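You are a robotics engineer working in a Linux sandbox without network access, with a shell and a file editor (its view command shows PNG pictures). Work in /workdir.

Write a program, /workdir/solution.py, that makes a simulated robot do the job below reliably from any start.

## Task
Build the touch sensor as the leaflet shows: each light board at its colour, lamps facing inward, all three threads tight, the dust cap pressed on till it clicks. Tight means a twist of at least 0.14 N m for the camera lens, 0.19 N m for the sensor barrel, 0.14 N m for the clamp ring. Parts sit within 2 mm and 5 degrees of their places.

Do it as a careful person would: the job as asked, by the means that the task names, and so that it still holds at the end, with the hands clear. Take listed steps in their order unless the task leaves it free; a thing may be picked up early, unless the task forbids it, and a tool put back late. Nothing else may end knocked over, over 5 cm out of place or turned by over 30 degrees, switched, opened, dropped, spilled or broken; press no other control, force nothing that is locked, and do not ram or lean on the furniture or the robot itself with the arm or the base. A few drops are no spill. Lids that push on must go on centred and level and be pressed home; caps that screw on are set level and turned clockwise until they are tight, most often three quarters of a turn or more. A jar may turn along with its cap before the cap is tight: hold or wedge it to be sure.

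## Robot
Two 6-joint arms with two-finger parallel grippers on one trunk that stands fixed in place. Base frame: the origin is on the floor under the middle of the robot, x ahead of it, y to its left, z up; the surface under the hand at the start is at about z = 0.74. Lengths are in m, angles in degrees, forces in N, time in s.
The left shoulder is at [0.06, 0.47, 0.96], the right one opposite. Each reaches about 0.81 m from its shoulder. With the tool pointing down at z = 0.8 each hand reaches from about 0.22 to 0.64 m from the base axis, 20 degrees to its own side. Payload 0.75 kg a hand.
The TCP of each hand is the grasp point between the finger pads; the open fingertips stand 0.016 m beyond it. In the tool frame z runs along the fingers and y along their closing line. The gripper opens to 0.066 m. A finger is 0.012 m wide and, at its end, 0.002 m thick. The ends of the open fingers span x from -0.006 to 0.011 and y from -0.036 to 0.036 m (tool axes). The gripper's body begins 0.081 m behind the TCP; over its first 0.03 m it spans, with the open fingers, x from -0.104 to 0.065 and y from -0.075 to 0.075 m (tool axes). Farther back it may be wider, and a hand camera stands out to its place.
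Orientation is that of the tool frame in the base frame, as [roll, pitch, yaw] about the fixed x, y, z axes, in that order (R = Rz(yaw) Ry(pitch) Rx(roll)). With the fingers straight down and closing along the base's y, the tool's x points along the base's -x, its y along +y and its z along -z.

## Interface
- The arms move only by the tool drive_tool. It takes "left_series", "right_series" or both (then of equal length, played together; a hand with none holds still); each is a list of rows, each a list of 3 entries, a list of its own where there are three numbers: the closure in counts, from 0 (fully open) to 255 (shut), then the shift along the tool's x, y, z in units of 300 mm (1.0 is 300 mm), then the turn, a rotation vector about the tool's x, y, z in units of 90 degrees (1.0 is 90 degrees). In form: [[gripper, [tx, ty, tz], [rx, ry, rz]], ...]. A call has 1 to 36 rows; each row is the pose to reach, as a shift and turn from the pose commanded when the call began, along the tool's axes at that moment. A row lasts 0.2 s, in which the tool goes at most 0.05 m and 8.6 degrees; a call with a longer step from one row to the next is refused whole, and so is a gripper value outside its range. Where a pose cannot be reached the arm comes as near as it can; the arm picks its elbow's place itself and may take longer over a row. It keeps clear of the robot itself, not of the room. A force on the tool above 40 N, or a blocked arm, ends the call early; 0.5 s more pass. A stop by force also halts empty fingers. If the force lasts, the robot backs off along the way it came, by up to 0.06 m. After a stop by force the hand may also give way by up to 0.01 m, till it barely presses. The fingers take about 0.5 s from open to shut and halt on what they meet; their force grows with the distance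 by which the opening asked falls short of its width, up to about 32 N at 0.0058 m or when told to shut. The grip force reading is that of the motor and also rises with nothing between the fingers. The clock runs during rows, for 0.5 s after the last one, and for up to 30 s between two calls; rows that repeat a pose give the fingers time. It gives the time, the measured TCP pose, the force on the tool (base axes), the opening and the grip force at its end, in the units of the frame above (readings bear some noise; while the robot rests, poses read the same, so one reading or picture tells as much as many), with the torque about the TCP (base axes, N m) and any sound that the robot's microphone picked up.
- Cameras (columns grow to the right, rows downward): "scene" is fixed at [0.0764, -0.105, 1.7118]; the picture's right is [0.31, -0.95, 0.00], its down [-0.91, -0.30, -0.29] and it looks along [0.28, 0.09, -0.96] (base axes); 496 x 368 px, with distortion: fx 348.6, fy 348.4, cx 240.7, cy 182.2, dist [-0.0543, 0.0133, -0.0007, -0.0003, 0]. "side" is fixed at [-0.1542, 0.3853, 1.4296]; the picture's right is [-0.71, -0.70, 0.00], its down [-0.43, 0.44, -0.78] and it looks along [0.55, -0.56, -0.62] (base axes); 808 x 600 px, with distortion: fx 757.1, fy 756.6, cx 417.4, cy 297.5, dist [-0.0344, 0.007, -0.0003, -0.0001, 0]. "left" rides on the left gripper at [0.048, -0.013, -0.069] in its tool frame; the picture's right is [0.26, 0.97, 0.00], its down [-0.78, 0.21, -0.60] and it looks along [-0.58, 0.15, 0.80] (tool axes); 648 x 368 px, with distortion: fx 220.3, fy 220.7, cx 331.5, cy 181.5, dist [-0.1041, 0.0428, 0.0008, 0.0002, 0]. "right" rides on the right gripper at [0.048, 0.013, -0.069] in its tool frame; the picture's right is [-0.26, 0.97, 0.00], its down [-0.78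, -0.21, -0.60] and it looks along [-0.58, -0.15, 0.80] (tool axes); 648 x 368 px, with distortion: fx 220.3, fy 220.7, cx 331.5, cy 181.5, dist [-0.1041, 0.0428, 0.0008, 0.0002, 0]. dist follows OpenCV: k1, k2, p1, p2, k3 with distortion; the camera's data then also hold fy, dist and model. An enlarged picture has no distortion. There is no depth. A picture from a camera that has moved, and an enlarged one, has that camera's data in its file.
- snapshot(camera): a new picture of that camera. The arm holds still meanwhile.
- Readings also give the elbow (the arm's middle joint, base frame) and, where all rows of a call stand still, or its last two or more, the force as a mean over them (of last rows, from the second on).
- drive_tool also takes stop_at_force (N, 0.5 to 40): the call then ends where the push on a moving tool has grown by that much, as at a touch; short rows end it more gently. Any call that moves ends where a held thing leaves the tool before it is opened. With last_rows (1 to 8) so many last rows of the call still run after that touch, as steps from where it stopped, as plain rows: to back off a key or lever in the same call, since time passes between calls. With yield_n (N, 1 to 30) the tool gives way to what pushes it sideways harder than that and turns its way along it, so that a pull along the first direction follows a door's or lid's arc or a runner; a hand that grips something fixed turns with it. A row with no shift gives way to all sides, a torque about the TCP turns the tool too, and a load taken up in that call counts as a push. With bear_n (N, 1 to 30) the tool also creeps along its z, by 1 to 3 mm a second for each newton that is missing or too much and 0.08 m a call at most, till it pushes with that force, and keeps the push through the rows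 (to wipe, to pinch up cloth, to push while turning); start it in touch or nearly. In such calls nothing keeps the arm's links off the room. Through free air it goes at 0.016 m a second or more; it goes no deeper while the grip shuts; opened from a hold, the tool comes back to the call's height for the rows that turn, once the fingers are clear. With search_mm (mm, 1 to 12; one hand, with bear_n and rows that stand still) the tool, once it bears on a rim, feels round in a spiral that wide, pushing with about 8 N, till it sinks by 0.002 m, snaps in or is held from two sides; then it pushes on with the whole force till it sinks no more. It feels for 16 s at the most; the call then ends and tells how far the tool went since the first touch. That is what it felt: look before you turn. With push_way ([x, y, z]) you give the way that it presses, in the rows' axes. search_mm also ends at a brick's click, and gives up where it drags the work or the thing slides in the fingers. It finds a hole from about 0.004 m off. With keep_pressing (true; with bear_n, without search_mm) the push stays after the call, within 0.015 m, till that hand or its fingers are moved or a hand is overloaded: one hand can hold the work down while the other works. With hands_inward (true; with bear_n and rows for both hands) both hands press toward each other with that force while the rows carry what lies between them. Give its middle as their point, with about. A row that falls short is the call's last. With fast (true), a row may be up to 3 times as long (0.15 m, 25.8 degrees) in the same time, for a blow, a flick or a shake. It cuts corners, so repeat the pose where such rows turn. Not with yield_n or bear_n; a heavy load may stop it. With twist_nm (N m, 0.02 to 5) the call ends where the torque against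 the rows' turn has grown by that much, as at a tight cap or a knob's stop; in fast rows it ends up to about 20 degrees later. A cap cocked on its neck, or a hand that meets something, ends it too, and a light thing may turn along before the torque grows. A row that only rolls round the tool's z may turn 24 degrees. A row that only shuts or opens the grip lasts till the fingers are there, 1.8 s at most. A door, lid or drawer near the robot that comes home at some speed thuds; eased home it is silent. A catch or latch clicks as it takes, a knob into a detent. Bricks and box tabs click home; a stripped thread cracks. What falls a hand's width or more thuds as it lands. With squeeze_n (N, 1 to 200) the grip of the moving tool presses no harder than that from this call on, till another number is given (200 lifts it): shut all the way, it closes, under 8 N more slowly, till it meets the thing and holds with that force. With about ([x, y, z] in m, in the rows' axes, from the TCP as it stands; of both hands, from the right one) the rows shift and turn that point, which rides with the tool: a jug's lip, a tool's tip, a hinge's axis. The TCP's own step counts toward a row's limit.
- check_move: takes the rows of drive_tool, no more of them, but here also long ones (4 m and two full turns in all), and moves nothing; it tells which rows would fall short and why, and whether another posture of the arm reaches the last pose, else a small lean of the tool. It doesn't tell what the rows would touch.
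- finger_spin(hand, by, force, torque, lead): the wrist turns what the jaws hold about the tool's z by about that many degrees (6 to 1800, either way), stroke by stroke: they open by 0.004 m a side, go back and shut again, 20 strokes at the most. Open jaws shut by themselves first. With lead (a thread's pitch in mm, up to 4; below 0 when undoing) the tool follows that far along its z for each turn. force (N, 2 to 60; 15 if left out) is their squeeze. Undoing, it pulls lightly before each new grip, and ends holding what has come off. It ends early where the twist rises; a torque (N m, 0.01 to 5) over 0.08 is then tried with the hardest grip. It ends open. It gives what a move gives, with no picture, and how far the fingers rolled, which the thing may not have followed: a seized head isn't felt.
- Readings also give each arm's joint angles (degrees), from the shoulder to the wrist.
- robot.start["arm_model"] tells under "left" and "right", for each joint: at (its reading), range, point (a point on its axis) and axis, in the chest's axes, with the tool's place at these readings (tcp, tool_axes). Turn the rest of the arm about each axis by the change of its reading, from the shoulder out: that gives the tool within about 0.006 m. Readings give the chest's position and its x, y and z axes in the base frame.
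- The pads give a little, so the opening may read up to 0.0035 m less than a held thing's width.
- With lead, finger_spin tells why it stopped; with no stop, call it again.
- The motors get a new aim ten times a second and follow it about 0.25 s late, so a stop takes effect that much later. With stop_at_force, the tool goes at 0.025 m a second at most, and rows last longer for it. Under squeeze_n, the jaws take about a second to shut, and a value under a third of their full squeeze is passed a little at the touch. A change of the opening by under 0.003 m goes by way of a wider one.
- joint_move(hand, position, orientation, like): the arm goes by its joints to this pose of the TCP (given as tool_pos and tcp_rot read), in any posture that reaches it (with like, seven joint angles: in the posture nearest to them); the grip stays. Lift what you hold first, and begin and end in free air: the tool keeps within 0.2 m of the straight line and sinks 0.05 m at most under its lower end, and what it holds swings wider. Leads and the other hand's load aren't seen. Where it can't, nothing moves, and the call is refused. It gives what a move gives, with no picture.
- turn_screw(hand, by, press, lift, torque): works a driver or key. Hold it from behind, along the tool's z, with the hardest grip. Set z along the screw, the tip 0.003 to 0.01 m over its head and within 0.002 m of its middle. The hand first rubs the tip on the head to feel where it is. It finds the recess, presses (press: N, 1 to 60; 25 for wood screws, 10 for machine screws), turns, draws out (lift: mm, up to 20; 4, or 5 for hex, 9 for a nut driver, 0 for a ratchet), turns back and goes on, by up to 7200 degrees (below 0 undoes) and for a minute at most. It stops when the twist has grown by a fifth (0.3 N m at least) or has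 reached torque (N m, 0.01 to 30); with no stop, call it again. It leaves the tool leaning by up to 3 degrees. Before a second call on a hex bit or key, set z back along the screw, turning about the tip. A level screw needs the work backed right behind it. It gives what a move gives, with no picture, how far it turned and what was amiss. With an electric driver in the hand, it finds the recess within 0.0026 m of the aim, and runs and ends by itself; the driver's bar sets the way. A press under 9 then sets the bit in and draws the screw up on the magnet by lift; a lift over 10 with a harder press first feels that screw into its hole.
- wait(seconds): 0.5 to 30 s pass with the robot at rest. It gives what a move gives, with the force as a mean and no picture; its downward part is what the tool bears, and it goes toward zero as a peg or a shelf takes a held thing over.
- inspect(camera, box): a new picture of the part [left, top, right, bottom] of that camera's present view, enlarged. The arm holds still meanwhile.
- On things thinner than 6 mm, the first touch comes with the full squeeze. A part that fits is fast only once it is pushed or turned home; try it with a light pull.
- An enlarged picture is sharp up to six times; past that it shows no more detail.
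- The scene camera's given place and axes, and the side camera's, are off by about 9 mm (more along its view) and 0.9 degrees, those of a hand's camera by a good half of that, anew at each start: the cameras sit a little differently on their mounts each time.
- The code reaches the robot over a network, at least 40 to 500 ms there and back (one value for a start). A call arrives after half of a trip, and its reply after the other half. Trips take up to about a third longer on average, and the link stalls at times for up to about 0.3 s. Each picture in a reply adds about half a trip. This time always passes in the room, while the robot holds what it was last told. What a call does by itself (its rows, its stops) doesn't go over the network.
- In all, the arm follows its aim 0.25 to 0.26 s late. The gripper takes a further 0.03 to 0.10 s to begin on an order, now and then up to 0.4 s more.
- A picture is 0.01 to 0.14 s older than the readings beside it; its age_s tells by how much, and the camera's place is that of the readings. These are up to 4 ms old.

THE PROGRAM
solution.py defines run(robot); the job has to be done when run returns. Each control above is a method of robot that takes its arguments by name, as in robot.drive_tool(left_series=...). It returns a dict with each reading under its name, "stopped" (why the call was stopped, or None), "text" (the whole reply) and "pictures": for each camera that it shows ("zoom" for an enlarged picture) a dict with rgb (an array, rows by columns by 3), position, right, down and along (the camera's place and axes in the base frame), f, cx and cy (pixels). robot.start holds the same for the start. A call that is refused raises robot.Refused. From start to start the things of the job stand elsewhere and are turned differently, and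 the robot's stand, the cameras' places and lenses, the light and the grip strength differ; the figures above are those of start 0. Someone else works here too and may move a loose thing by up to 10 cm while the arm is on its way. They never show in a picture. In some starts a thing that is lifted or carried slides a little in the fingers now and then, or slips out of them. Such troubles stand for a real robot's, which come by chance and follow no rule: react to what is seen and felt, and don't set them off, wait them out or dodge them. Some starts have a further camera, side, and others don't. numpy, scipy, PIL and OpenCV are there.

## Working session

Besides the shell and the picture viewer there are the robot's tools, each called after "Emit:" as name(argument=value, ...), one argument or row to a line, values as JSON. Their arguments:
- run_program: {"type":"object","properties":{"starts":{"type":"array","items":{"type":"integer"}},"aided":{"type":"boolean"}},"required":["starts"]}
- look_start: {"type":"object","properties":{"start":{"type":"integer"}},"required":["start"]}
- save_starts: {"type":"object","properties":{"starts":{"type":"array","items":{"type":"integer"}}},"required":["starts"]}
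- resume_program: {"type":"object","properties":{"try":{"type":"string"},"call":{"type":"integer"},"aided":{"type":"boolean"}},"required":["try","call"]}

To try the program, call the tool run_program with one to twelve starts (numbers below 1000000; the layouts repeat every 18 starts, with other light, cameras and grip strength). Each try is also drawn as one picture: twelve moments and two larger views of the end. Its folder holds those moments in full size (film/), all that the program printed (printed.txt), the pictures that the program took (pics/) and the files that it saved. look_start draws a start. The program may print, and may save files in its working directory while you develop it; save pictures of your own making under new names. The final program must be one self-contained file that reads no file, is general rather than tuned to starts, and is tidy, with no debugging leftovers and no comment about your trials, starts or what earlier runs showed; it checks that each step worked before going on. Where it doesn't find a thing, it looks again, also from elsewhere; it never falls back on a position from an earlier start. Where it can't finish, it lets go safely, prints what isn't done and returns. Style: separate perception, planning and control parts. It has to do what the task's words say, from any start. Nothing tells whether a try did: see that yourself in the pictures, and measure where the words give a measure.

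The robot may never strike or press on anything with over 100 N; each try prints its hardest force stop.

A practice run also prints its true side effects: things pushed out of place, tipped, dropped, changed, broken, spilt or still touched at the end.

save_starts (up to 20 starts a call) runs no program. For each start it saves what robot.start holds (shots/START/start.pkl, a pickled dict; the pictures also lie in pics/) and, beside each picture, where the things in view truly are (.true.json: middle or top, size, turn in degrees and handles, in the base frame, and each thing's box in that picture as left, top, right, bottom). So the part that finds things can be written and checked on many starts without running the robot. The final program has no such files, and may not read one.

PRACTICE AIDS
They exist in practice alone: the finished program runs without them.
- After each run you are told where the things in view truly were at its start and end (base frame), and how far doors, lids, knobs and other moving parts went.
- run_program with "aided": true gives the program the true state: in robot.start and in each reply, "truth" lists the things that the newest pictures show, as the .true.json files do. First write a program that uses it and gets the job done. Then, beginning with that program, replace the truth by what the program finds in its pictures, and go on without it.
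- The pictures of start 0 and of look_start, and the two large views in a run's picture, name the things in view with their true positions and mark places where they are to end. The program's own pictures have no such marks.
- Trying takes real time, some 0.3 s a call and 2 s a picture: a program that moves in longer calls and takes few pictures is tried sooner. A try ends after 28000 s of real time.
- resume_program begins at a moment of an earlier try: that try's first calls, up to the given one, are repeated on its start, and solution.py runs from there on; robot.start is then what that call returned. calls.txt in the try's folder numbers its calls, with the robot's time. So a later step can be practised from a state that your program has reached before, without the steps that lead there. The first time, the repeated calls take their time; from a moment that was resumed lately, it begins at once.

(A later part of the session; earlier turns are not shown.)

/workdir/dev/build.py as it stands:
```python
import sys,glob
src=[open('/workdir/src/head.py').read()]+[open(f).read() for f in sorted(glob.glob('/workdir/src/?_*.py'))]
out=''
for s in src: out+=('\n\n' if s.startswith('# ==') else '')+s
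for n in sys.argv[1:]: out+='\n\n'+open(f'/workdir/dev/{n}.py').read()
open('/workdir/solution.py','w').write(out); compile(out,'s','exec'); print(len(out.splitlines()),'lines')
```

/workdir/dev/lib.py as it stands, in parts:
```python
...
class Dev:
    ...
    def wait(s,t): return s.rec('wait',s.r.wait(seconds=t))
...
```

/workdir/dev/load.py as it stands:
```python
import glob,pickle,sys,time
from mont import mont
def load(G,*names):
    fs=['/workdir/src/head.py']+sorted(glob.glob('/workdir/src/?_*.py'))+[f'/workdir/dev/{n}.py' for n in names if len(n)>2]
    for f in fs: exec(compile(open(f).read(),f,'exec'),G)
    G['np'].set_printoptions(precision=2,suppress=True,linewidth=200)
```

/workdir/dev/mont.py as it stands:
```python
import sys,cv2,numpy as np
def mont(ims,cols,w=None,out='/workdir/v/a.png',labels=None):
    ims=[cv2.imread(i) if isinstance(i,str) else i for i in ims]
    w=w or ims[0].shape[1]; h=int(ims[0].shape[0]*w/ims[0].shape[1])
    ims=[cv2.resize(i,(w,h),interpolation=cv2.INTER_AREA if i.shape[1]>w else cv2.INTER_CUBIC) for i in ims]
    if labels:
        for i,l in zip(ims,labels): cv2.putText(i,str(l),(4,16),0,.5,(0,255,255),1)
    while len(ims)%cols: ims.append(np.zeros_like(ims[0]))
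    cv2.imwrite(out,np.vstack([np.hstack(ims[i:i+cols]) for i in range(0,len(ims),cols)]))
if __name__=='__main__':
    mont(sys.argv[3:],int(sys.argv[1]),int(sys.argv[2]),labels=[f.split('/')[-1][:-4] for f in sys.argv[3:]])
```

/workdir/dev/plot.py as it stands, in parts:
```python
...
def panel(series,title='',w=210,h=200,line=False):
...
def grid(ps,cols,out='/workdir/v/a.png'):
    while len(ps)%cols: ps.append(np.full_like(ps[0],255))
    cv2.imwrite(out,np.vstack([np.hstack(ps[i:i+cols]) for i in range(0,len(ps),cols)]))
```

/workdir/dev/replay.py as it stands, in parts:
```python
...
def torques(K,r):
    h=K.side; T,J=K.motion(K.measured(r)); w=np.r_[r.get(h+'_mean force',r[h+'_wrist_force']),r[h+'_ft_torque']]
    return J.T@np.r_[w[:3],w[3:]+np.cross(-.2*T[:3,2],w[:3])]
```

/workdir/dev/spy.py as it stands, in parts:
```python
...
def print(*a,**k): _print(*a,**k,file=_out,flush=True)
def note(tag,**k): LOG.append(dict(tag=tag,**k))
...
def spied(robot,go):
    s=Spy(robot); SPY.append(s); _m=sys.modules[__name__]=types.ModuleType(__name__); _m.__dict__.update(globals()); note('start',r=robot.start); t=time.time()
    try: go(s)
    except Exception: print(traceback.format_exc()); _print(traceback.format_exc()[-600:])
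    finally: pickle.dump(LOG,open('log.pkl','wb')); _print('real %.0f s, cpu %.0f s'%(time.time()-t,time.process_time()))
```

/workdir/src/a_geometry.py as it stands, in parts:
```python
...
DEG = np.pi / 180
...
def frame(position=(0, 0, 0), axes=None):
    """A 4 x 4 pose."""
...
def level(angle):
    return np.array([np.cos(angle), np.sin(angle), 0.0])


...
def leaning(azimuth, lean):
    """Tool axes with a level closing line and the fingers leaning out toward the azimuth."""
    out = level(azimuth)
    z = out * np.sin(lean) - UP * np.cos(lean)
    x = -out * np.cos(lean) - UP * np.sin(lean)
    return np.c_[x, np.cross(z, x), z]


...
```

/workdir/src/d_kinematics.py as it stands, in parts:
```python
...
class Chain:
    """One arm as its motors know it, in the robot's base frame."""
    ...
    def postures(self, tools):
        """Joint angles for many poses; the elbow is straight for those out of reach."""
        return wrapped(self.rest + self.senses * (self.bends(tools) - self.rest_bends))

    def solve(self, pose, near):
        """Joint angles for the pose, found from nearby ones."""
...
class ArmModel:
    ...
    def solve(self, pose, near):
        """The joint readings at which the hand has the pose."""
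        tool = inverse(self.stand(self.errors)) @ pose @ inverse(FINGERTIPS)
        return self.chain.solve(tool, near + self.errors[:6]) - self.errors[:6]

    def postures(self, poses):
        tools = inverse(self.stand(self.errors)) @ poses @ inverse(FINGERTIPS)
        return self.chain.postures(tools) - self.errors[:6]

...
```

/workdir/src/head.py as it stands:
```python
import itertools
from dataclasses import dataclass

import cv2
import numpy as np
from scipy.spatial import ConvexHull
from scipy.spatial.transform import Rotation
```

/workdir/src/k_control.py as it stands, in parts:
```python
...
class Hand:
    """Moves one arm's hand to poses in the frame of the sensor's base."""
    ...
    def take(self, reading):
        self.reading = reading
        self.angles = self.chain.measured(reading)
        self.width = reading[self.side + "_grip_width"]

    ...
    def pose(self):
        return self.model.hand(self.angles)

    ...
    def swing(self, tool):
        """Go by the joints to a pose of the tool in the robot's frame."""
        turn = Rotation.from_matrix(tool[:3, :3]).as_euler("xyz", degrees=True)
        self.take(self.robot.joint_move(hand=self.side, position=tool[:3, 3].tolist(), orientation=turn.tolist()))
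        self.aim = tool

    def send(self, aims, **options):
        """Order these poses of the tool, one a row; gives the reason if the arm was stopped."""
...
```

```bash
cd /workdir; cat > dev/x_2.py <<'E'
def run(robot): spied(robot,go)
def go(robot):
    H=[Hand(robot,s) for s in('left','right')]
    for sg,lean,r in((1,22,.56),(-1,22,.56),(1,10,.585),(-1,10,.585)):
        for h,s in zip(H,(1,-1)):
            K=h.chain; R=leaning(-10*DEG*s,lean*DEG); M=frame(K.shoulder+r*level(-20*DEG*s)+[0,0,.10]+.2*R[:,2],R); O=K.solve(M,K.postures(M[None])[0])
            d=sg*np.array([1,2.5,1.5,1,1,1])*DEG; h.swing(K.pose(O-2*d)); h.O=O; h.d=d
        for h in H:
            h.send([h.chain.pose(h.O-h.d*k) for k in(1.6,1.2,.8,.5,.3,.15,0)]); 
            for w in(0,.5,.5,.5,1,1,2,3,5,8):
                if w: h.take(robot.wait(seconds=w))
                note('w',side=h.side,sg=sg,lean=lean,lag=h.angles-h.O,r=h.reading,t=h.reading['t'])
E
python3 dev/build.py spy x_2; cat > /tmp/t.py <<'E'
import sys; sys.path.insert(0,'/workdir/dev')
from load import *; load(globals(),'replay'); from plot import *
L=pickle.load(open(sys.argv[1]+'/log.pkl','rb')); K={s:Chain(L[0]['r'],s) for s in('left','right')}; ps=[]
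E=[e for e in L if e['tag']=='w']; G=[E[i:i+10] for i in range(0,len(E),10)]
for j in range(6): ps.append(panel([[(e['t']-g[0]['t'],e['lag'][j]/DEG) for e in g] for g in G],f'lag j{j}',h=300,line=True))
for j in range(6): ps.append(panel([[(e['t']-g[0]['t'],torques(K[e['side']],e['r'])[j]) for e in g] for g in G],f'torque j{j}',h=300,line=True))
for j in range(6): ps.append(panel([[(e['lag'][j]/DEG,torques(K[e['side']],e['r'])[j]) for e in g] for g in G],f'torque vs lag j{j}',h=300,line=True))
grid(ps,6); print([k for k in E[3]['r'] if 'mean' in k or 'torque' in k])
E
```

```text
1100 lines
```

Emit:
run_program(
  starts=[4],
  aided=true,
)

```text
start 4: the program ran to its end; ended at 266 s after 88 calls; force stops 0; side effects: none; picture: runs/018_start4/film.png
truly, at the start (base frame, m): camera module middle [0.615, 0.112, 0.751], turned 30.0 degrees; diffuser ring middle [0.522, 0.096, 0.746], turned -144.0 degrees; red light board middle [0.442, 0.102, 0.76], turned -90.0 degrees; green light board middle [0.442, 0.198, 0.76], turned -90.0 degrees; blue light board middle [0.442, 0.15, 0.76], turned -90.0 degrees; clear window middle [0.399, -0.222, 0.746], turned 9.0 degrees; gel dome middle [0.583, -0.205, 0.749], turned -76.0 degrees; camera lens middle [0.549, 0.206, 0.746], turned -63.0 degrees; sensor barrel middle [0.372, 0.163, 0.761], turned -130.0 degrees; clamp ring middle [0.523, -0.089, 0.749], turned -50.0 degrees; dust cap middle [0.474, -0.2, 0.749], turned -40.0 degrees; orange lead middle [0.446, 0.4, 0.743]; tennis ball middle [0.623, 0.255, 0.777], turned -90.0 degrees; orange plug middle [0.544, 0.358, 0.746], turned -90.0 degrees
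truly, at the end (base frame, m): camera module middle [0.615, 0.112, 0.751], turned 30.0 degrees; diffuser ring middle [0.522, 0.096, 0.746], turned -144.0 degrees; red light board middle [0.442, 0.102, 0.76], turned -90.0 degrees; green light board middle [0.442, 0.198, 0.76], turned -90.0 degrees; blue light board middle [0.442, 0.15, 0.76], turned -90.0 degrees; clear window middle [0.399, -0.222, 0.746], turned 9.0 degrees; gel dome middle [0.583, -0.205, 0.749], turned -76.0 degrees; camera lens middle [0.549, 0.206, 0.746], turned -63.0 degrees; sensor barrel middle [0.372, 0.163, 0.761], turned -130.0 degrees; clamp ring middle [0.523, -0.089, 0.749], turned -50.0 degrees; dust cap middle [0.474, -0.2, 0.749], turned -40.0 degrees; tennis ball middle [0.631, 0.258, 0.777], turned -45.0 degrees; orange plug middle [0.544, 0.358, 0.746], turned -90.0 degrees; white cloth tray middle [0.608, -0.425, 0.757], turned -90.0 degrees; orange plug middle [0.544, 0.442, 0.746], turned -90.0 degrees; orange lead middle [0.446, 0.4, 0.743]
real 171 s, cpu 0 s
```

```bash
cd /workdir; cat runs/018_start4/out.txt; python3 /tmp/t.py runs/018_start4
```

```text
['left_mean force', 'left_ft_torque', 'right_mean force', 'right_ft_torque']
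```

View /workdir/v/a.png

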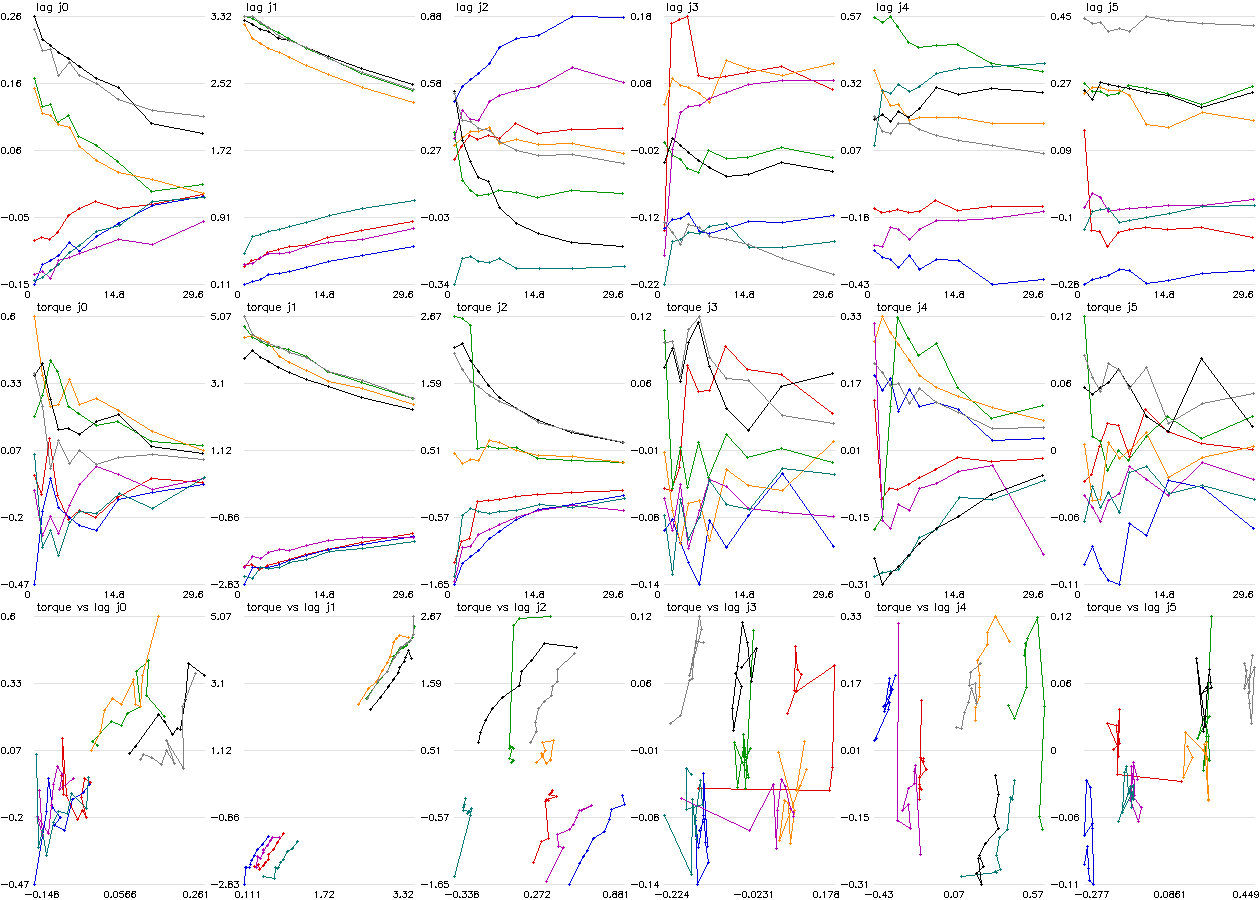

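```bash
cd /workdir; ls; ls src dev; wc -l src/* dev/*.py; cat src/head.py src/a_geometry.py src/b_shapes.py
```

```text
dev
pics
runs
shots
solution.py
src
start0
v
dev:
__pycache__
build.py
bundle.py
fit0.py
fitparts.py
jplot.py
lib.py
load.py
mont.py
parts.pkl
plot.py
replay.py
spy.py
x_1.py
x_2.py
x_cal.py
x_ctl.py
x_phys.py
x_sysid.py
x_views.py

src:
a_geometry.py
b_shapes.py
b_shapes2.py
c_vision.py
d_kinematics.py
e_parts.py
h_planning.py
head.py
k_control.py
  125 src/a_geometry.py
  120 src/b_shapes.py
   78 src/b_shapes2.py
  162 src/c_vision.py
  165 src/d_kinematics.py
   85 src/e_parts.py
  119 src/h_planning.py
    7 src/head.py
  180 src/k_control.py
    6 dev/build.py
   48 dev/bundle.py
   88 dev/fit0.py
   60 dev/fitparts.py
    8 dev/jplot.py
   81 dev/lib.py
    6 dev/load.py
   11 dev/mont.py
   19 dev/plot.py
   18 dev/replay.py
   29 dev/spy.py
    8 dev/x_1.py
   12 dev/x_2.py
   39 dev/x_cal.py
   16 dev/x_ctl.py
   91 dev/x_phys.py
   28 dev/x_sysid.py
   22 dev/x_views.py
 1631 total
import itertools
from dataclasses import dataclass

import cv2
import numpy as np
from scipy.spatial import ConvexHull
from scipy.spatial.transform import Rotation
# ======================================================================
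# Geometry
# ======================================================================
MM = 0.001
DEG = np.pi / 180
UP = np.array([0.0, 0.0, 1.0])


def rotation(vector):
    """Rotation matrix of a rotation vector."""
    return cv2.Rodrigues(np.asarray(vector, float))[0]


def rotation_vector(matrix):
    return Rotation.from_matrix(matrix).as_rotvec()


def frame(position=(0, 0, 0), axes=None):
    """A 4 x 4 pose."""
    pose = np.eye(4)
    pose[:3, 3] = position
    if axes is not None:
        pose[:3, :3] = axes
    return pose


def yawed(angle, position=(0, 0, 0)):
    return frame(position, rotation(UP * angle))


def inverse(pose):
    axes = pose[:3, :3].T
    return frame(-axes @ pose[:3, 3], axes)


def apply(pose, points):
    return np.asarray(points) @ pose[:3, :3].T + pose[:3, 3]


def shifted(pose, shift):
    """The pose moved along the outer frame's axes."""
    return frame(pose[:3, 3] + shift, pose[:3, :3])


def nudged(pose, step):
    """The pose after a shift and a turn about its origin, both in the outer frame's axes."""
    return frame(pose[:3, 3] + step[:3], rotation(step[3:]) @ pose[:3, :3])


def difference(pose, origin):
    """The step that nudges origin into pose."""
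    return np.r_[pose[:3, 3] - origin[:3, 3], rotation_vector(pose[:3, :3] @ origin[:3, :3].T)]


def norm(vector):
    return float(np.linalg.norm(vector))


def unit(vector):
    return np.asarray(vector, float) / max(norm(vector), 1e-12)


def wrapped(angle, period=2 * np.pi):
    return (angle + period / 2) % period - period / 2


def heading(vector):
    return float(np.arctan2(vector[1], vector[0]))


def level(angle):
    return np.array([np.cos(angle), np.sin(angle), 0.0])


def tilt_of(pose):
    return float(np.arccos(np.clip(pose[2, 2], -1, 1)))


def turn_between(a, b):
    """The shortest rotation vector that takes direction a to direction b."""
    axis = np.cross(a, b)
    return unit(axis) * np.arctan2(norm(axis), np.dot(a, b))


def leaning(azimuth, lean):
    """Tool axes with a level closing line and the fingers leaning out toward the azimuth."""
    out = level(azimuth)
    z = out * np.sin(lean) - UP * np.cos(lean)
    x = -out * np.cos(lean) - UP * np.sin(lean)
    return np.c_[x, np.cross(z, x), z]


def spread(shift, turn, axes=np.eye(3)):
    """Covariance of a pose from its standard deviations along and about the given axes."""
    both = np.kron(np.eye(2), axes)
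    return both @ np.diag(np.r_[np.ones(3) * shift, np.ones(3) * turn] ** 2) @ both.T


def between(a, b, share):
    """The pose that lies that share of the way from a to b."""
    return nudged(a, difference(b, a) * share)


@dataclass
class Estimate:
    """A pose and the covariance of the step that would nudge it to the truth."""
    pose: np.ndarray
    covariance: np.ndarray

    def within(self, outer):
        """The same estimate after a change of frame."""
        both = np.kron(np.eye(2), outer[:3, :3])
        return Estimate(outer @ self.pose, both @ self.covariance @ both.T)

    def loosened(self, shift, turn):
        return Estimate(self.pose, self.covariance + spread(shift, turn))

    @property
    def position(self):
        return self.pose[:3, 3]

    @property
    def doubt(self):
        """The largest standard deviation of the position."""
        return float(np.sqrt(np.linalg.eigvalsh(self.covariance[:3, :3])[-1]))
# ======================================================================
# Perception: shapes (all sizes in mm; a shape's origin is the middle of its foot)
# ======================================================================
def line(a, b, count):
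    """Edge samples (point, direction) along a segment."""
    a, b = np.array(a, float), np.array(b, float)
    along = (np.arange(count)[:, None] + 1) / (count + 1)
    return np.c_[(a + (b - a) * along) * MM, np.tile(unit(b - a), (count, 1))]


def circle(radius, z, count, centre=(0, 0)):
    a = np.arange(count) * 2 * np.pi / count
    points = np.c_[centre[0] + radius * np.cos(a), centre[1] + radius * np.sin(a), z + 0 * a]
    return np.c_[points * MM, -np.sin(a), np.cos(a), 0 * a]


def outline(corners, counts):
    ends = zip(corners, corners[1:] + corners[:1])
    return np.vstack([line(a, b, counts[i % len(counts)]) for i, (a, b) in enumerate(ends)])


def rectangle(x, deep, wide, z, counts, yaw=0.0):
    """A level rectangle with its middle x out from the axis, toward the yaw."""
    corners = [(x + i * deep / 2, j * wide / 2, z) for i, j in ((-1, -1), (1, -1), (1, 1), (-1, 1))]
    edges, turn = outline(corners, counts), rotation(UP * yaw).T
    return np.c_[edges[:, :3] @ turn, edges[:, 3:] @ turn]


def wall(radius, low, high, count):
    """Profile samples (radius, z, outward normal) of a cylinder, for its outline."""
    return np.array([(radius * MM, z * MM, 1, 0) for z in np.linspace(low, high, count)])


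def rounding(radius, low, inward, rise, count):
    """Profile samples of a quarter ellipse that leads in from a wall's top."""
    a = np.linspace(5, 85, count) * DEG
    normals = np.c_[np.cos(a) / inward, np.sin(a) / rise]
    normals /= np.linalg.norm(normals, axis=1, keepdims=True)
    return np.c_[(radius - inward * (1 - np.cos(a))) * MM, (low + rise * np.sin(a)) * MM, normals]


def uprights(deep, wide, low, high, count):
    corners = itertools.product((-deep / 2, deep / 2), (-wide / 2, wide / 2))
    return np.vstack([line((x, y, low), (x, y, high), count) for x, y in corners])


def prism(radius, low, high, centre=(0, 0), sides=24):
    """A convex solid as rows (normal, distance) of its faces."""
    a = np.arange(sides) * 2 * np.pi / sides
    normals = np.r_[np.c_[np.cos(a), np.sin(a), 0 * a], [UP, -UP]]
    reach = radius * np.cos(np.pi / sides) + normals[:sides, :2] @ np.array(centre)
    return np.c_[normals, np.r_[reach, high, -low] * MM]


def block(low, high):
    return np.c_[np.r_[np.eye(3), -np.eye(3)], np.r_[high, -np.array(low)] * MM]


def hull(points):
    faces = ConvexHull(points).equations * [1, 1, 1, -1]
    return np.unique(faces.round(7), axis=0)


def tube(inner, outer, low, high, sides=12):
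    """Convex solids that together fill a ring."""
    a = np.arange(sides + 1) * 2 * np.pi / sides
    radii = inner / np.cos(np.pi / sides), outer
    return [hull([(level(b) * r + UP * z) * MM for r in radii for b in a[i:i + 2] for z in (low, high)])
            for i in range(sides)]


def placed(solids, pose):
    """The solids, given in the pose's frame, in the outer frame."""
    moved = []
    for faces in solids:
        normals = faces[:, :3] @ pose[:3, :3].T
        moved.append(np.c_[normals, faces[:, 3] + normals @ pose[:3, 3]])
    return moved


def hidden(points, solids, margin=-0.2 * MM):
    """Which points (camera frame) lie behind or in one of the solids, grown by the margin."""
    covered = np.zeros(len(points), bool)
    for faces in solids:
        rate = points @ faces[:, :3].T
        room = faces[:, 3] + margin
        with np.errstate(divide="ignore", invalid="ignore"):
            crossing = room / rate
        enters = np.where(rate < 0, crossing, 0).max(axis=1)
        leaves = np.where(rate > 0, crossing, 1).min(axis=1)
        covered |= np.maximum(enters, 0) < np.minimum(leaves, 1)
    return covered


class Shape:
    """What a rigid thing shows: edges, outlines of round walls, solids and spots of colour."""

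    def __init__(self, edges, solids, profile=(), spots=None):
        self.edges = np.vstack(edges)
        self.solids = solids
        self.profile = np.vstack(profile) if len(profile) else np.zeros((0, 4))
        self.spots = spots or {}

    def seen_edges(self, pose, blockers=()):
        """Edge samples that the camera can see, in the shape's frame; pose is in the camera's."""
        eye = inverse(pose)[:3, 3]
        r, z, out, up = self.profile.T
        cosine = (out * r + up * (z - eye[2])) / np.maximum(out * norm(eye[:2]), 1e-9)
        samples = [self.edges]
        for side in (-1, 1):
            a = heading(eye) + side * np.arccos(np.clip(cosine, -1, 1))
            points = np.c_[r * np.cos(a), r * np.sin(a), z]
            normals = np.c_[out * np.cos(a), out * np.sin(a), up]
            along = np.cross(normals, points - eye)
            along /= np.linalg.norm(along, axis=1, keepdims=True) + 1e-12
            samples.append(np.c_[points, along][np.abs(cosine) < 1])
        samples = np.vstack(samples)
        points = apply(pose, samples[:, :3])
        covered = hidden(points, placed(self.solids, pose)) | hidden(points, blockers, 0.4 * MM)
        return samples[~covered & (points[:, 2] > 0.015)]
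```

```bash
cd /workdir; cat src/b_shapes2.py src/c_vision.py
```

```text
SLOT_RADIUS = 17.5
SLOT_YAWS = {"red": 0.0, "green": 120 * DEG, "blue": -120 * DEG}
BOSS_TOP = 24.9


def base_shape():
    edges = [rectangle(0, 95.5, 102.8, 6.7, (16, 16)), rectangle(-41, 9, 62, 7.2, (3, 12)),
             circle(28.1, 15.1, 30), circle(24.35, BOSS_TOP, 48), rectangle(0, 19.2, 19.2, BOSS_TOP, (7, 7))]
    solids = [prism(24.35, 0, BOSS_TOP), prism(28.1, 0, 15.1)]
    for yaw in SLOT_YAWS.values():
        edges += [rectangle(34.55, 9.15, 16.2, 7.2, (6, 9), yaw),
                  rectangle(SLOT_RADIUS, 3.9, 17.1, BOSS_TOP, (2, 7), yaw),
                  rectangle(21.3, 3.75, 12.2, BOSS_TOP + 0.15, (2, 5), yaw)]
    for screw in itertools.product((-40, 40), (-44, 44)):
        edges.append(circle(3.87, 10.1, 10, screw))
        solids.append(prism(3.87, 0, 10.1, screw, 8))
    return Shape(edges, solids)


def rack_shape():
    edges = [rectangle(0, 39.7, 135.2, z, (8, 24)) for z in (0, 15.65)]
    edges += [circle(2.7, 16.7, 8, (11.9, y)) for y in (-24, 24)]
    return Shape(edges, [block((-19.8, -67.5, 0), (19.8, 67.5, 15.6))])


def module_shape():
    edges = [rectangle(0, 17.8, 17.8, 17.7, (8, 8)), uprights(17.75, 17.75, 6, 17.7, 6),
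             circle(3.77, 22.05, 12), rectangle(0, 3.72, 3.72, 22.1, (3, 3))]
    edges += [rectangle(0, 17.8, 17.8, z, (6, 6)) for z in (0.2, 3.8, 5.6)]
    return Shape(edges, [block((-8.8, -8.8, 0), (8.8, 8.8, 17.6)), prism(3.7, 0, 21.9)])


def board_shape():
    edges = [rectangle(0, 3.06, 16, z, (3, 10)) for z in (0, 28.8)] + [uprights(3.06, 16, 0, 28.8, 14)]
    solids = [block((-1.45, -7.9, 0), (1.45, 7.9, 28.7))]
    for y in (-5, 0, 5):
        a, b = y - 1.72, y + 1.72
        edges += [outline([(-2.73, a, 20.85), (-2.73, b, 20.85), (-2.73, b, 24.65), (-2.73, a, 24.65)], (2,)),
                  line((-1.53, a, 24.65), (-1.53, b, 24.65), 2)]
        solids.append(block((-2.63, a + 0.1, 20.95), (0, b - 0.1, 24.55)))
    return Shape(edges, solids)


BASE, RACK, MODULE, BOARD = base_shape(), rack_shape(), module_shape(), board_shape()
LENS = Shape([circle(7.34, 11.86, 36), circle(5.0, 12.05, 24), circle(8.05, 0.1, 24)],
             [prism(7.7, 0.3, 10.5), prism(7.1, 0.3, 11.7)], [wall(8.2, 2, 10, 7)])
DIFFUSER = Shape([circle(12.68, 11.62, 40), circle(8.72, 10.8, 30), circle(9.53, 11.62, 20),
                  circle(12.97, 0.2, 30), circle(8.75, 0.37, 20)],
                 tube(9.6, 12.7, 0.2, 11.5) + tube(8.8, 10, 1, 10.7), [wall(12.97, 1.5, 10.5, 6)])
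BARREL = Shape([circle(25.64, 41.6, 48), circle(23.4, 40.8, 40), circle(20.43, 35.2, 36),
                circle(28.14, 35.7, 36), circle(28.42, 0.1, 40)],
               tube(25, 28.2, 0.5, 35.4) + tube(23.6, 25.5, 30, 40.7), [wall(28.42, 3, 30, 12)])
WINDOW = Shape([circle(23, 11, 48), circle(23, 0.1, 48)], [], [wall(23, 2, 10, 4)])
DOME = Shape([circle(22.35, 3.08, 48), circle(22.35, 0.1, 36), circle(17.9, 3.08, 24)],
             [prism(22.2, 0.3, 3), prism(17.7, 0, 9.7), prism(14.9, 0, 15)],
             [wall(17.9, 4, 9.7, 3), rounding(17.9, 9.7, 12.72, 8.83, 22)])
CLAMP = Shape([circle(28.92, 17.2, 56), circle(18.53, 15.95, 36), circle(19.8, 17.2, 20), circle(29.5, 0.1, 40)],
              tube(26.5, 28.9, 0.3, 17.1) + tube(19.3, 27, 14, 15.9), [wall(29.6, 2, 15, 7)])
CAP = Shape([circle(21.45, 17.6, 56), circle(21.9, 0.1, 40)], [prism(21.4, 0.3, 17.5)], [wall(21.9, 2, 15, 7)])


def finger_corners(width, side, back):
    """The corners of a finger's cross-section, that far behind its tip, in the hand's frame."""
    inner = width / MM / 2 - 0.07 + 0.101 * back
    outer = inner + 1.79 + 0.344 * back
    wide, narrow = 4.95 + 0.365 * back, 4.95 + 0.192 * back
    return [(x, side * y, -back) for x, y in ((-wide, inner), (wide, inner), (narrow, outer), (-narrow, outer))]


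def finger_shape(width):
    edges, solids = [], []
    for side in (1, -1):
        tip, root = finger_corners(width, side, 0), finger_corners(width, side, 40)
        edges += [line(tip[0], tip[1], 6), line(tip[1], tip[2], 2), line(tip[0], root[0], 25), line(tip[2], root[2], 25)]
        solids.append(hull(np.array(tip + finger_corners(width, side, 55)) * MM))
    return Shape(edges, solids)
# ======================================================================
# Perception: fitting shapes to pictures
# ======================================================================
class View:
    """A picture without distortion."""

    def __init__(self, picture):
        self.rgb = cv2.GaussianBlur(picture["rgb"].astype(np.float32), (0, 0), 0.7)
        self.focal = picture["f"]
        self.centre = np.array([picture["cx"], picture["cy"]])
        self.size = np.array(self.rgb.shape[1::-1])
        self.pose = camera_pose(picture)
        detail = self.rgb - cv2.GaussianBlur(self.rgb, (0, 0), 2.0)
        self.grain = max(0.5, 1.5 * float(np.median(np.linalg.norm(detail, axis=2))))

    def pixels(self, points):
        return self.centre + self.focal * points[..., :2] / np.maximum(points[..., 2:], 1e-3)

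    def holds(self, pixels, margin=2):
        return ((pixels > margin) & (pixels < self.size - 1 - margin)).all(axis=-1)

    def normals(self, points, directions):
        """Unit normals, in the picture, of edges through the points."""
        along = self.pixels(points + directions * 1e-5) - self.pixels(points)
        along /= np.linalg.norm(along, axis=-1, keepdims=True) + 1e-12
        return np.stack([along[..., 1], -along[..., 0]], axis=-1)

    def edge_field(self, blur):
        """Per pixel, the edge's doubled angle as a vector, of length near 1 on a clear edge."""
        smooth = cv2.GaussianBlur(self.rgb, (0, 0), 0.5 + blur / 2)
        dx, dy = (cv2.Sobel(smooth, cv2.CV_32F, *order, scale=1 / 8) for order in ((1, 0), (0, 1)))
        xx, yy, xy = (dx * dx).sum(axis=2), (dy * dy).sum(axis=2), (dx * dy).sum(axis=2)
        floor = (1.5 + self.grain) ** 2 / (1 + blur / 2) ** 2
        return np.dstack([xx - yy, 2 * xy]) / (xx + yy + floor)[..., None]

    def edge_candidates(self, pixels, normals, reach, keep=4):
        """Offsets along the normals and strengths (0 to 1) of the clearest edges within reach."""
        offsets = np.arange(-reach - 1.5, reach + 1.51, 0.5)
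        along = normals[:, ::-1] * [1, -1]
        across = pixels[:, None] + offsets[None, :, None] * normals[:, None]
        profile = sum(sample(self.rgb, across + k * along[:, None], cv2.INTER_CUBIC)
                      for k in (-2, 0, 2)) / 3
        slope = np.linalg.norm(profile[:, 2:] - profile[:, :-2], axis=2)
        before, here, after = slope[:, :-2], slope[:, 1:-1], slope[:, 2:]
        clear = np.where((here >= before) & (here > after), np.maximum(here - 1.2 * self.grain, 0), 0)
        where = offsets[2:-2] + 0.25 * (before - after) / np.minimum(before - 2 * here + after, -1e-6)
        best = np.argsort(-clear, axis=1)[:, :keep]
        clear = np.take_along_axis(clear, best, axis=1)
        where = np.where(clear > 0, np.take_along_axis(where, best, axis=1), 0)
        share = np.sqrt(clear / (clear[:, :1] + 1e-6))
        return where, share * clear / (clear + 1.5 + self.grain)


def camera_pose(picture):
    axes = np.c_[picture["right"], picture["down"], picture["along"]]
    return frame(picture["position"], Rotation.from_matrix(axes).as_matrix())


def sample(image, pixels, how=cv2.INTER_LINEAR):
    """The image's values at a two-dimensional array of pixels."""
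    return cv2.remap(image, np.ascontiguousarray(pixels, np.float32), None, how)


@dataclass
class Fit(Estimate):
    """A shape's pose in a camera's frame; support is the share of its edges that were found."""
    support: float
    count: int


def refine(view, shape, guess, covariance, blockers=(), reaches=(6, 3, 2), start=None):
    """Pull the shape's edges onto those of the picture, held back by the guess's covariance."""
    pose = guess if start is None else start
    belief = information = np.linalg.inv(covariance)
    for reach in reaches:
        edges = shape.seen_edges(pose, blockers)
        points = apply(pose, edges[:, :3])
        inside = view.holds(view.pixels(points), reach + 3)
        if inside.sum() < 12:
            return Fit(guess, covariance, 0.0, 0)
        points, edges = points[inside], edges[inside]
        normals = view.normals(points, edges[:, 3:] @ pose[:3, :3].T)
        where, strength = view.edge_candidates(view.pixels(points), normals, reach)
        push = np.c_[normals, -(normals * points[:, :2]).sum(axis=1) / points[:, 2]]
        push *= view.focal / points[:, 2:]
        jacobian = np.c_[push, np.cross(points - pose[:3, 3], push)]
        strayed, step = difference(pose, guess), np.zeros(6)
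        for width in np.geomspace(reach * 0.6, max(0.6, reach * 0.25), 6):
            miss = where - (jacobian @ step)[:, None]
            weight = strength * np.exp(-0.5 * (miss / width) ** 2)
            total = weight.sum(axis=1)
            target = (weight * where).sum(axis=1) / (total + 1e-9)
            trust = total / (total + 0.2) / max(1.0, width) ** 2
            information = belief + jacobian.T @ (jacobian * trust[:, None])
            step = np.linalg.solve(information, jacobian.T @ (trust * target) - belief @ strayed)
        pose = nudged(pose, step)
    found = (np.minimum(2 * strength, 1) * np.exp(-0.5 * (miss / 0.7) ** 2)).max(axis=1)
    return Fit(pose, np.linalg.inv(information), float(found.mean()), len(found))


def best_shifts(view, shape, pose, shifts, field, blockers=()):
    """How well the shape's edges agree with the picture's for each shift of the pose."""
    edges = shape.seen_edges(pose, blockers)
    edges = edges[::max(1, len(edges) // 120)]
    if len(edges) < 8:
        return np.zeros(len(shifts))
    points = apply(pose, edges[:, :3])
    nx, ny = view.normals(points, edges[:, 3:] @ pose[:3, :3].T).T
    doubled = np.c_[nx * nx - ny * ny, 2 * nx * ny]
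    scores = [(sample(field, view.pixels(points[None] + some[:, None])) * doubled).sum(axis=2).mean(axis=1)
              for some in np.array_split(shifts, 1 + len(shifts) // 4000)]
    return np.concatenate(scores)


def search(view, shape, guess, covariance, blockers=(), turns=(np.zeros(3),), tries=4):
    """Fits of the shape, best first, from a search over the shifts that the covariance allows."""
    ray = unit(guess[:3, 3])
    pixel = guess[2, 3] / view.focal
    sideways = unit(np.cross(ray, [0, 1, 0]))
    axes = np.c_[sideways, np.cross(ray, sideways), ray]
    local = axes.T @ covariance[:3, :3] @ axes
    extent = 2.5 * np.sqrt(np.diag(local)[:2])
    stride = max(1.5 * pixel, extent.max() / 30)
    grid = np.stack(np.meshgrid(*(np.arange(-int(e / stride), int(e / stride) + 1) * stride
                                  for e in extent)), axis=-1).reshape(-1, 2)
    flat = np.linalg.inv(local[:2, :2])
    grid = grid[((grid @ flat) * grid).sum(axis=1) < 2.6 ** 2]
    slope = flat @ local[:2, 2]
    depth = np.sqrt(max(local[2, 2] - slope @ local[:2, 2], 0))
    levels = min(3, int(2 * depth / (0.03 * guess[2, 3])))
    shifts = np.vstack([np.c_[grid, grid @ slope + d]
                        for d in np.arange(-levels, levels + 1) * 2 * depth / max(levels, 1)]) @ axes.T
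    field = view.edge_field(stride / pixel)
    starts = []
    for turn in turns:
        pose = nudged(guess, np.r_[0, 0, 0, turn])
        scores = best_shifts(view, shape, pose, shifts, field, blockers)
        for _ in range(tries):
            best = int(scores.argmax())
            starts.append((scores[best], shifted(pose, shifts[best])))
            scores[np.linalg.norm(shifts - shifts[best], axis=1) < 4 * stride] = -2
    starts.sort(key=lambda start: -start[0])
    reach = int(np.clip(2 * stride / pixel, 5, 10))
    fits = [refine(view, shape, guess, covariance, blockers, (reach, reach, 4, 3, 2), pose)
            for _, pose in starts[:tries]]
    return sorted(fits, key=lambda fit: -fit.support * min(1.0, fit.count / 40))


def enlarged(robot, camera, centre=None, radius=None):
    """A picture that just holds a ball, given in the camera's frame, or else the whole view."""
    lens = robot.start["pictures"][camera]
    size = np.array(lens["rgb"].shape[1::-1], float)
    middle, half = size / 2, size / 2
    if centre is not None:
        flat = centre[:2] / max(centre[2], 1e-3)
        square = min(flat @ flat, 2.5)
        bend = 1 + lens["dist"][0] * square + lens["dist"][1] * square ** 2 if "dist" in lens else 1
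        height = lens["f"] * radius / max(centre[2], radius) * np.sqrt(1 + square)
        half = size * np.clip(height / size[1], 1 / 12, 1 / 2)
        middle = np.clip(np.array([lens["cx"], lens["cy"]]) + lens["f"] * bend * flat, half, size - half)
    box = np.r_[np.floor(middle - half), np.ceil(middle + half)].clip(0, np.tile(size, 2))
    return View(robot.inspect(camera=camera, box=box.astype(int).tolist())["pictures"]["zoom"])
```

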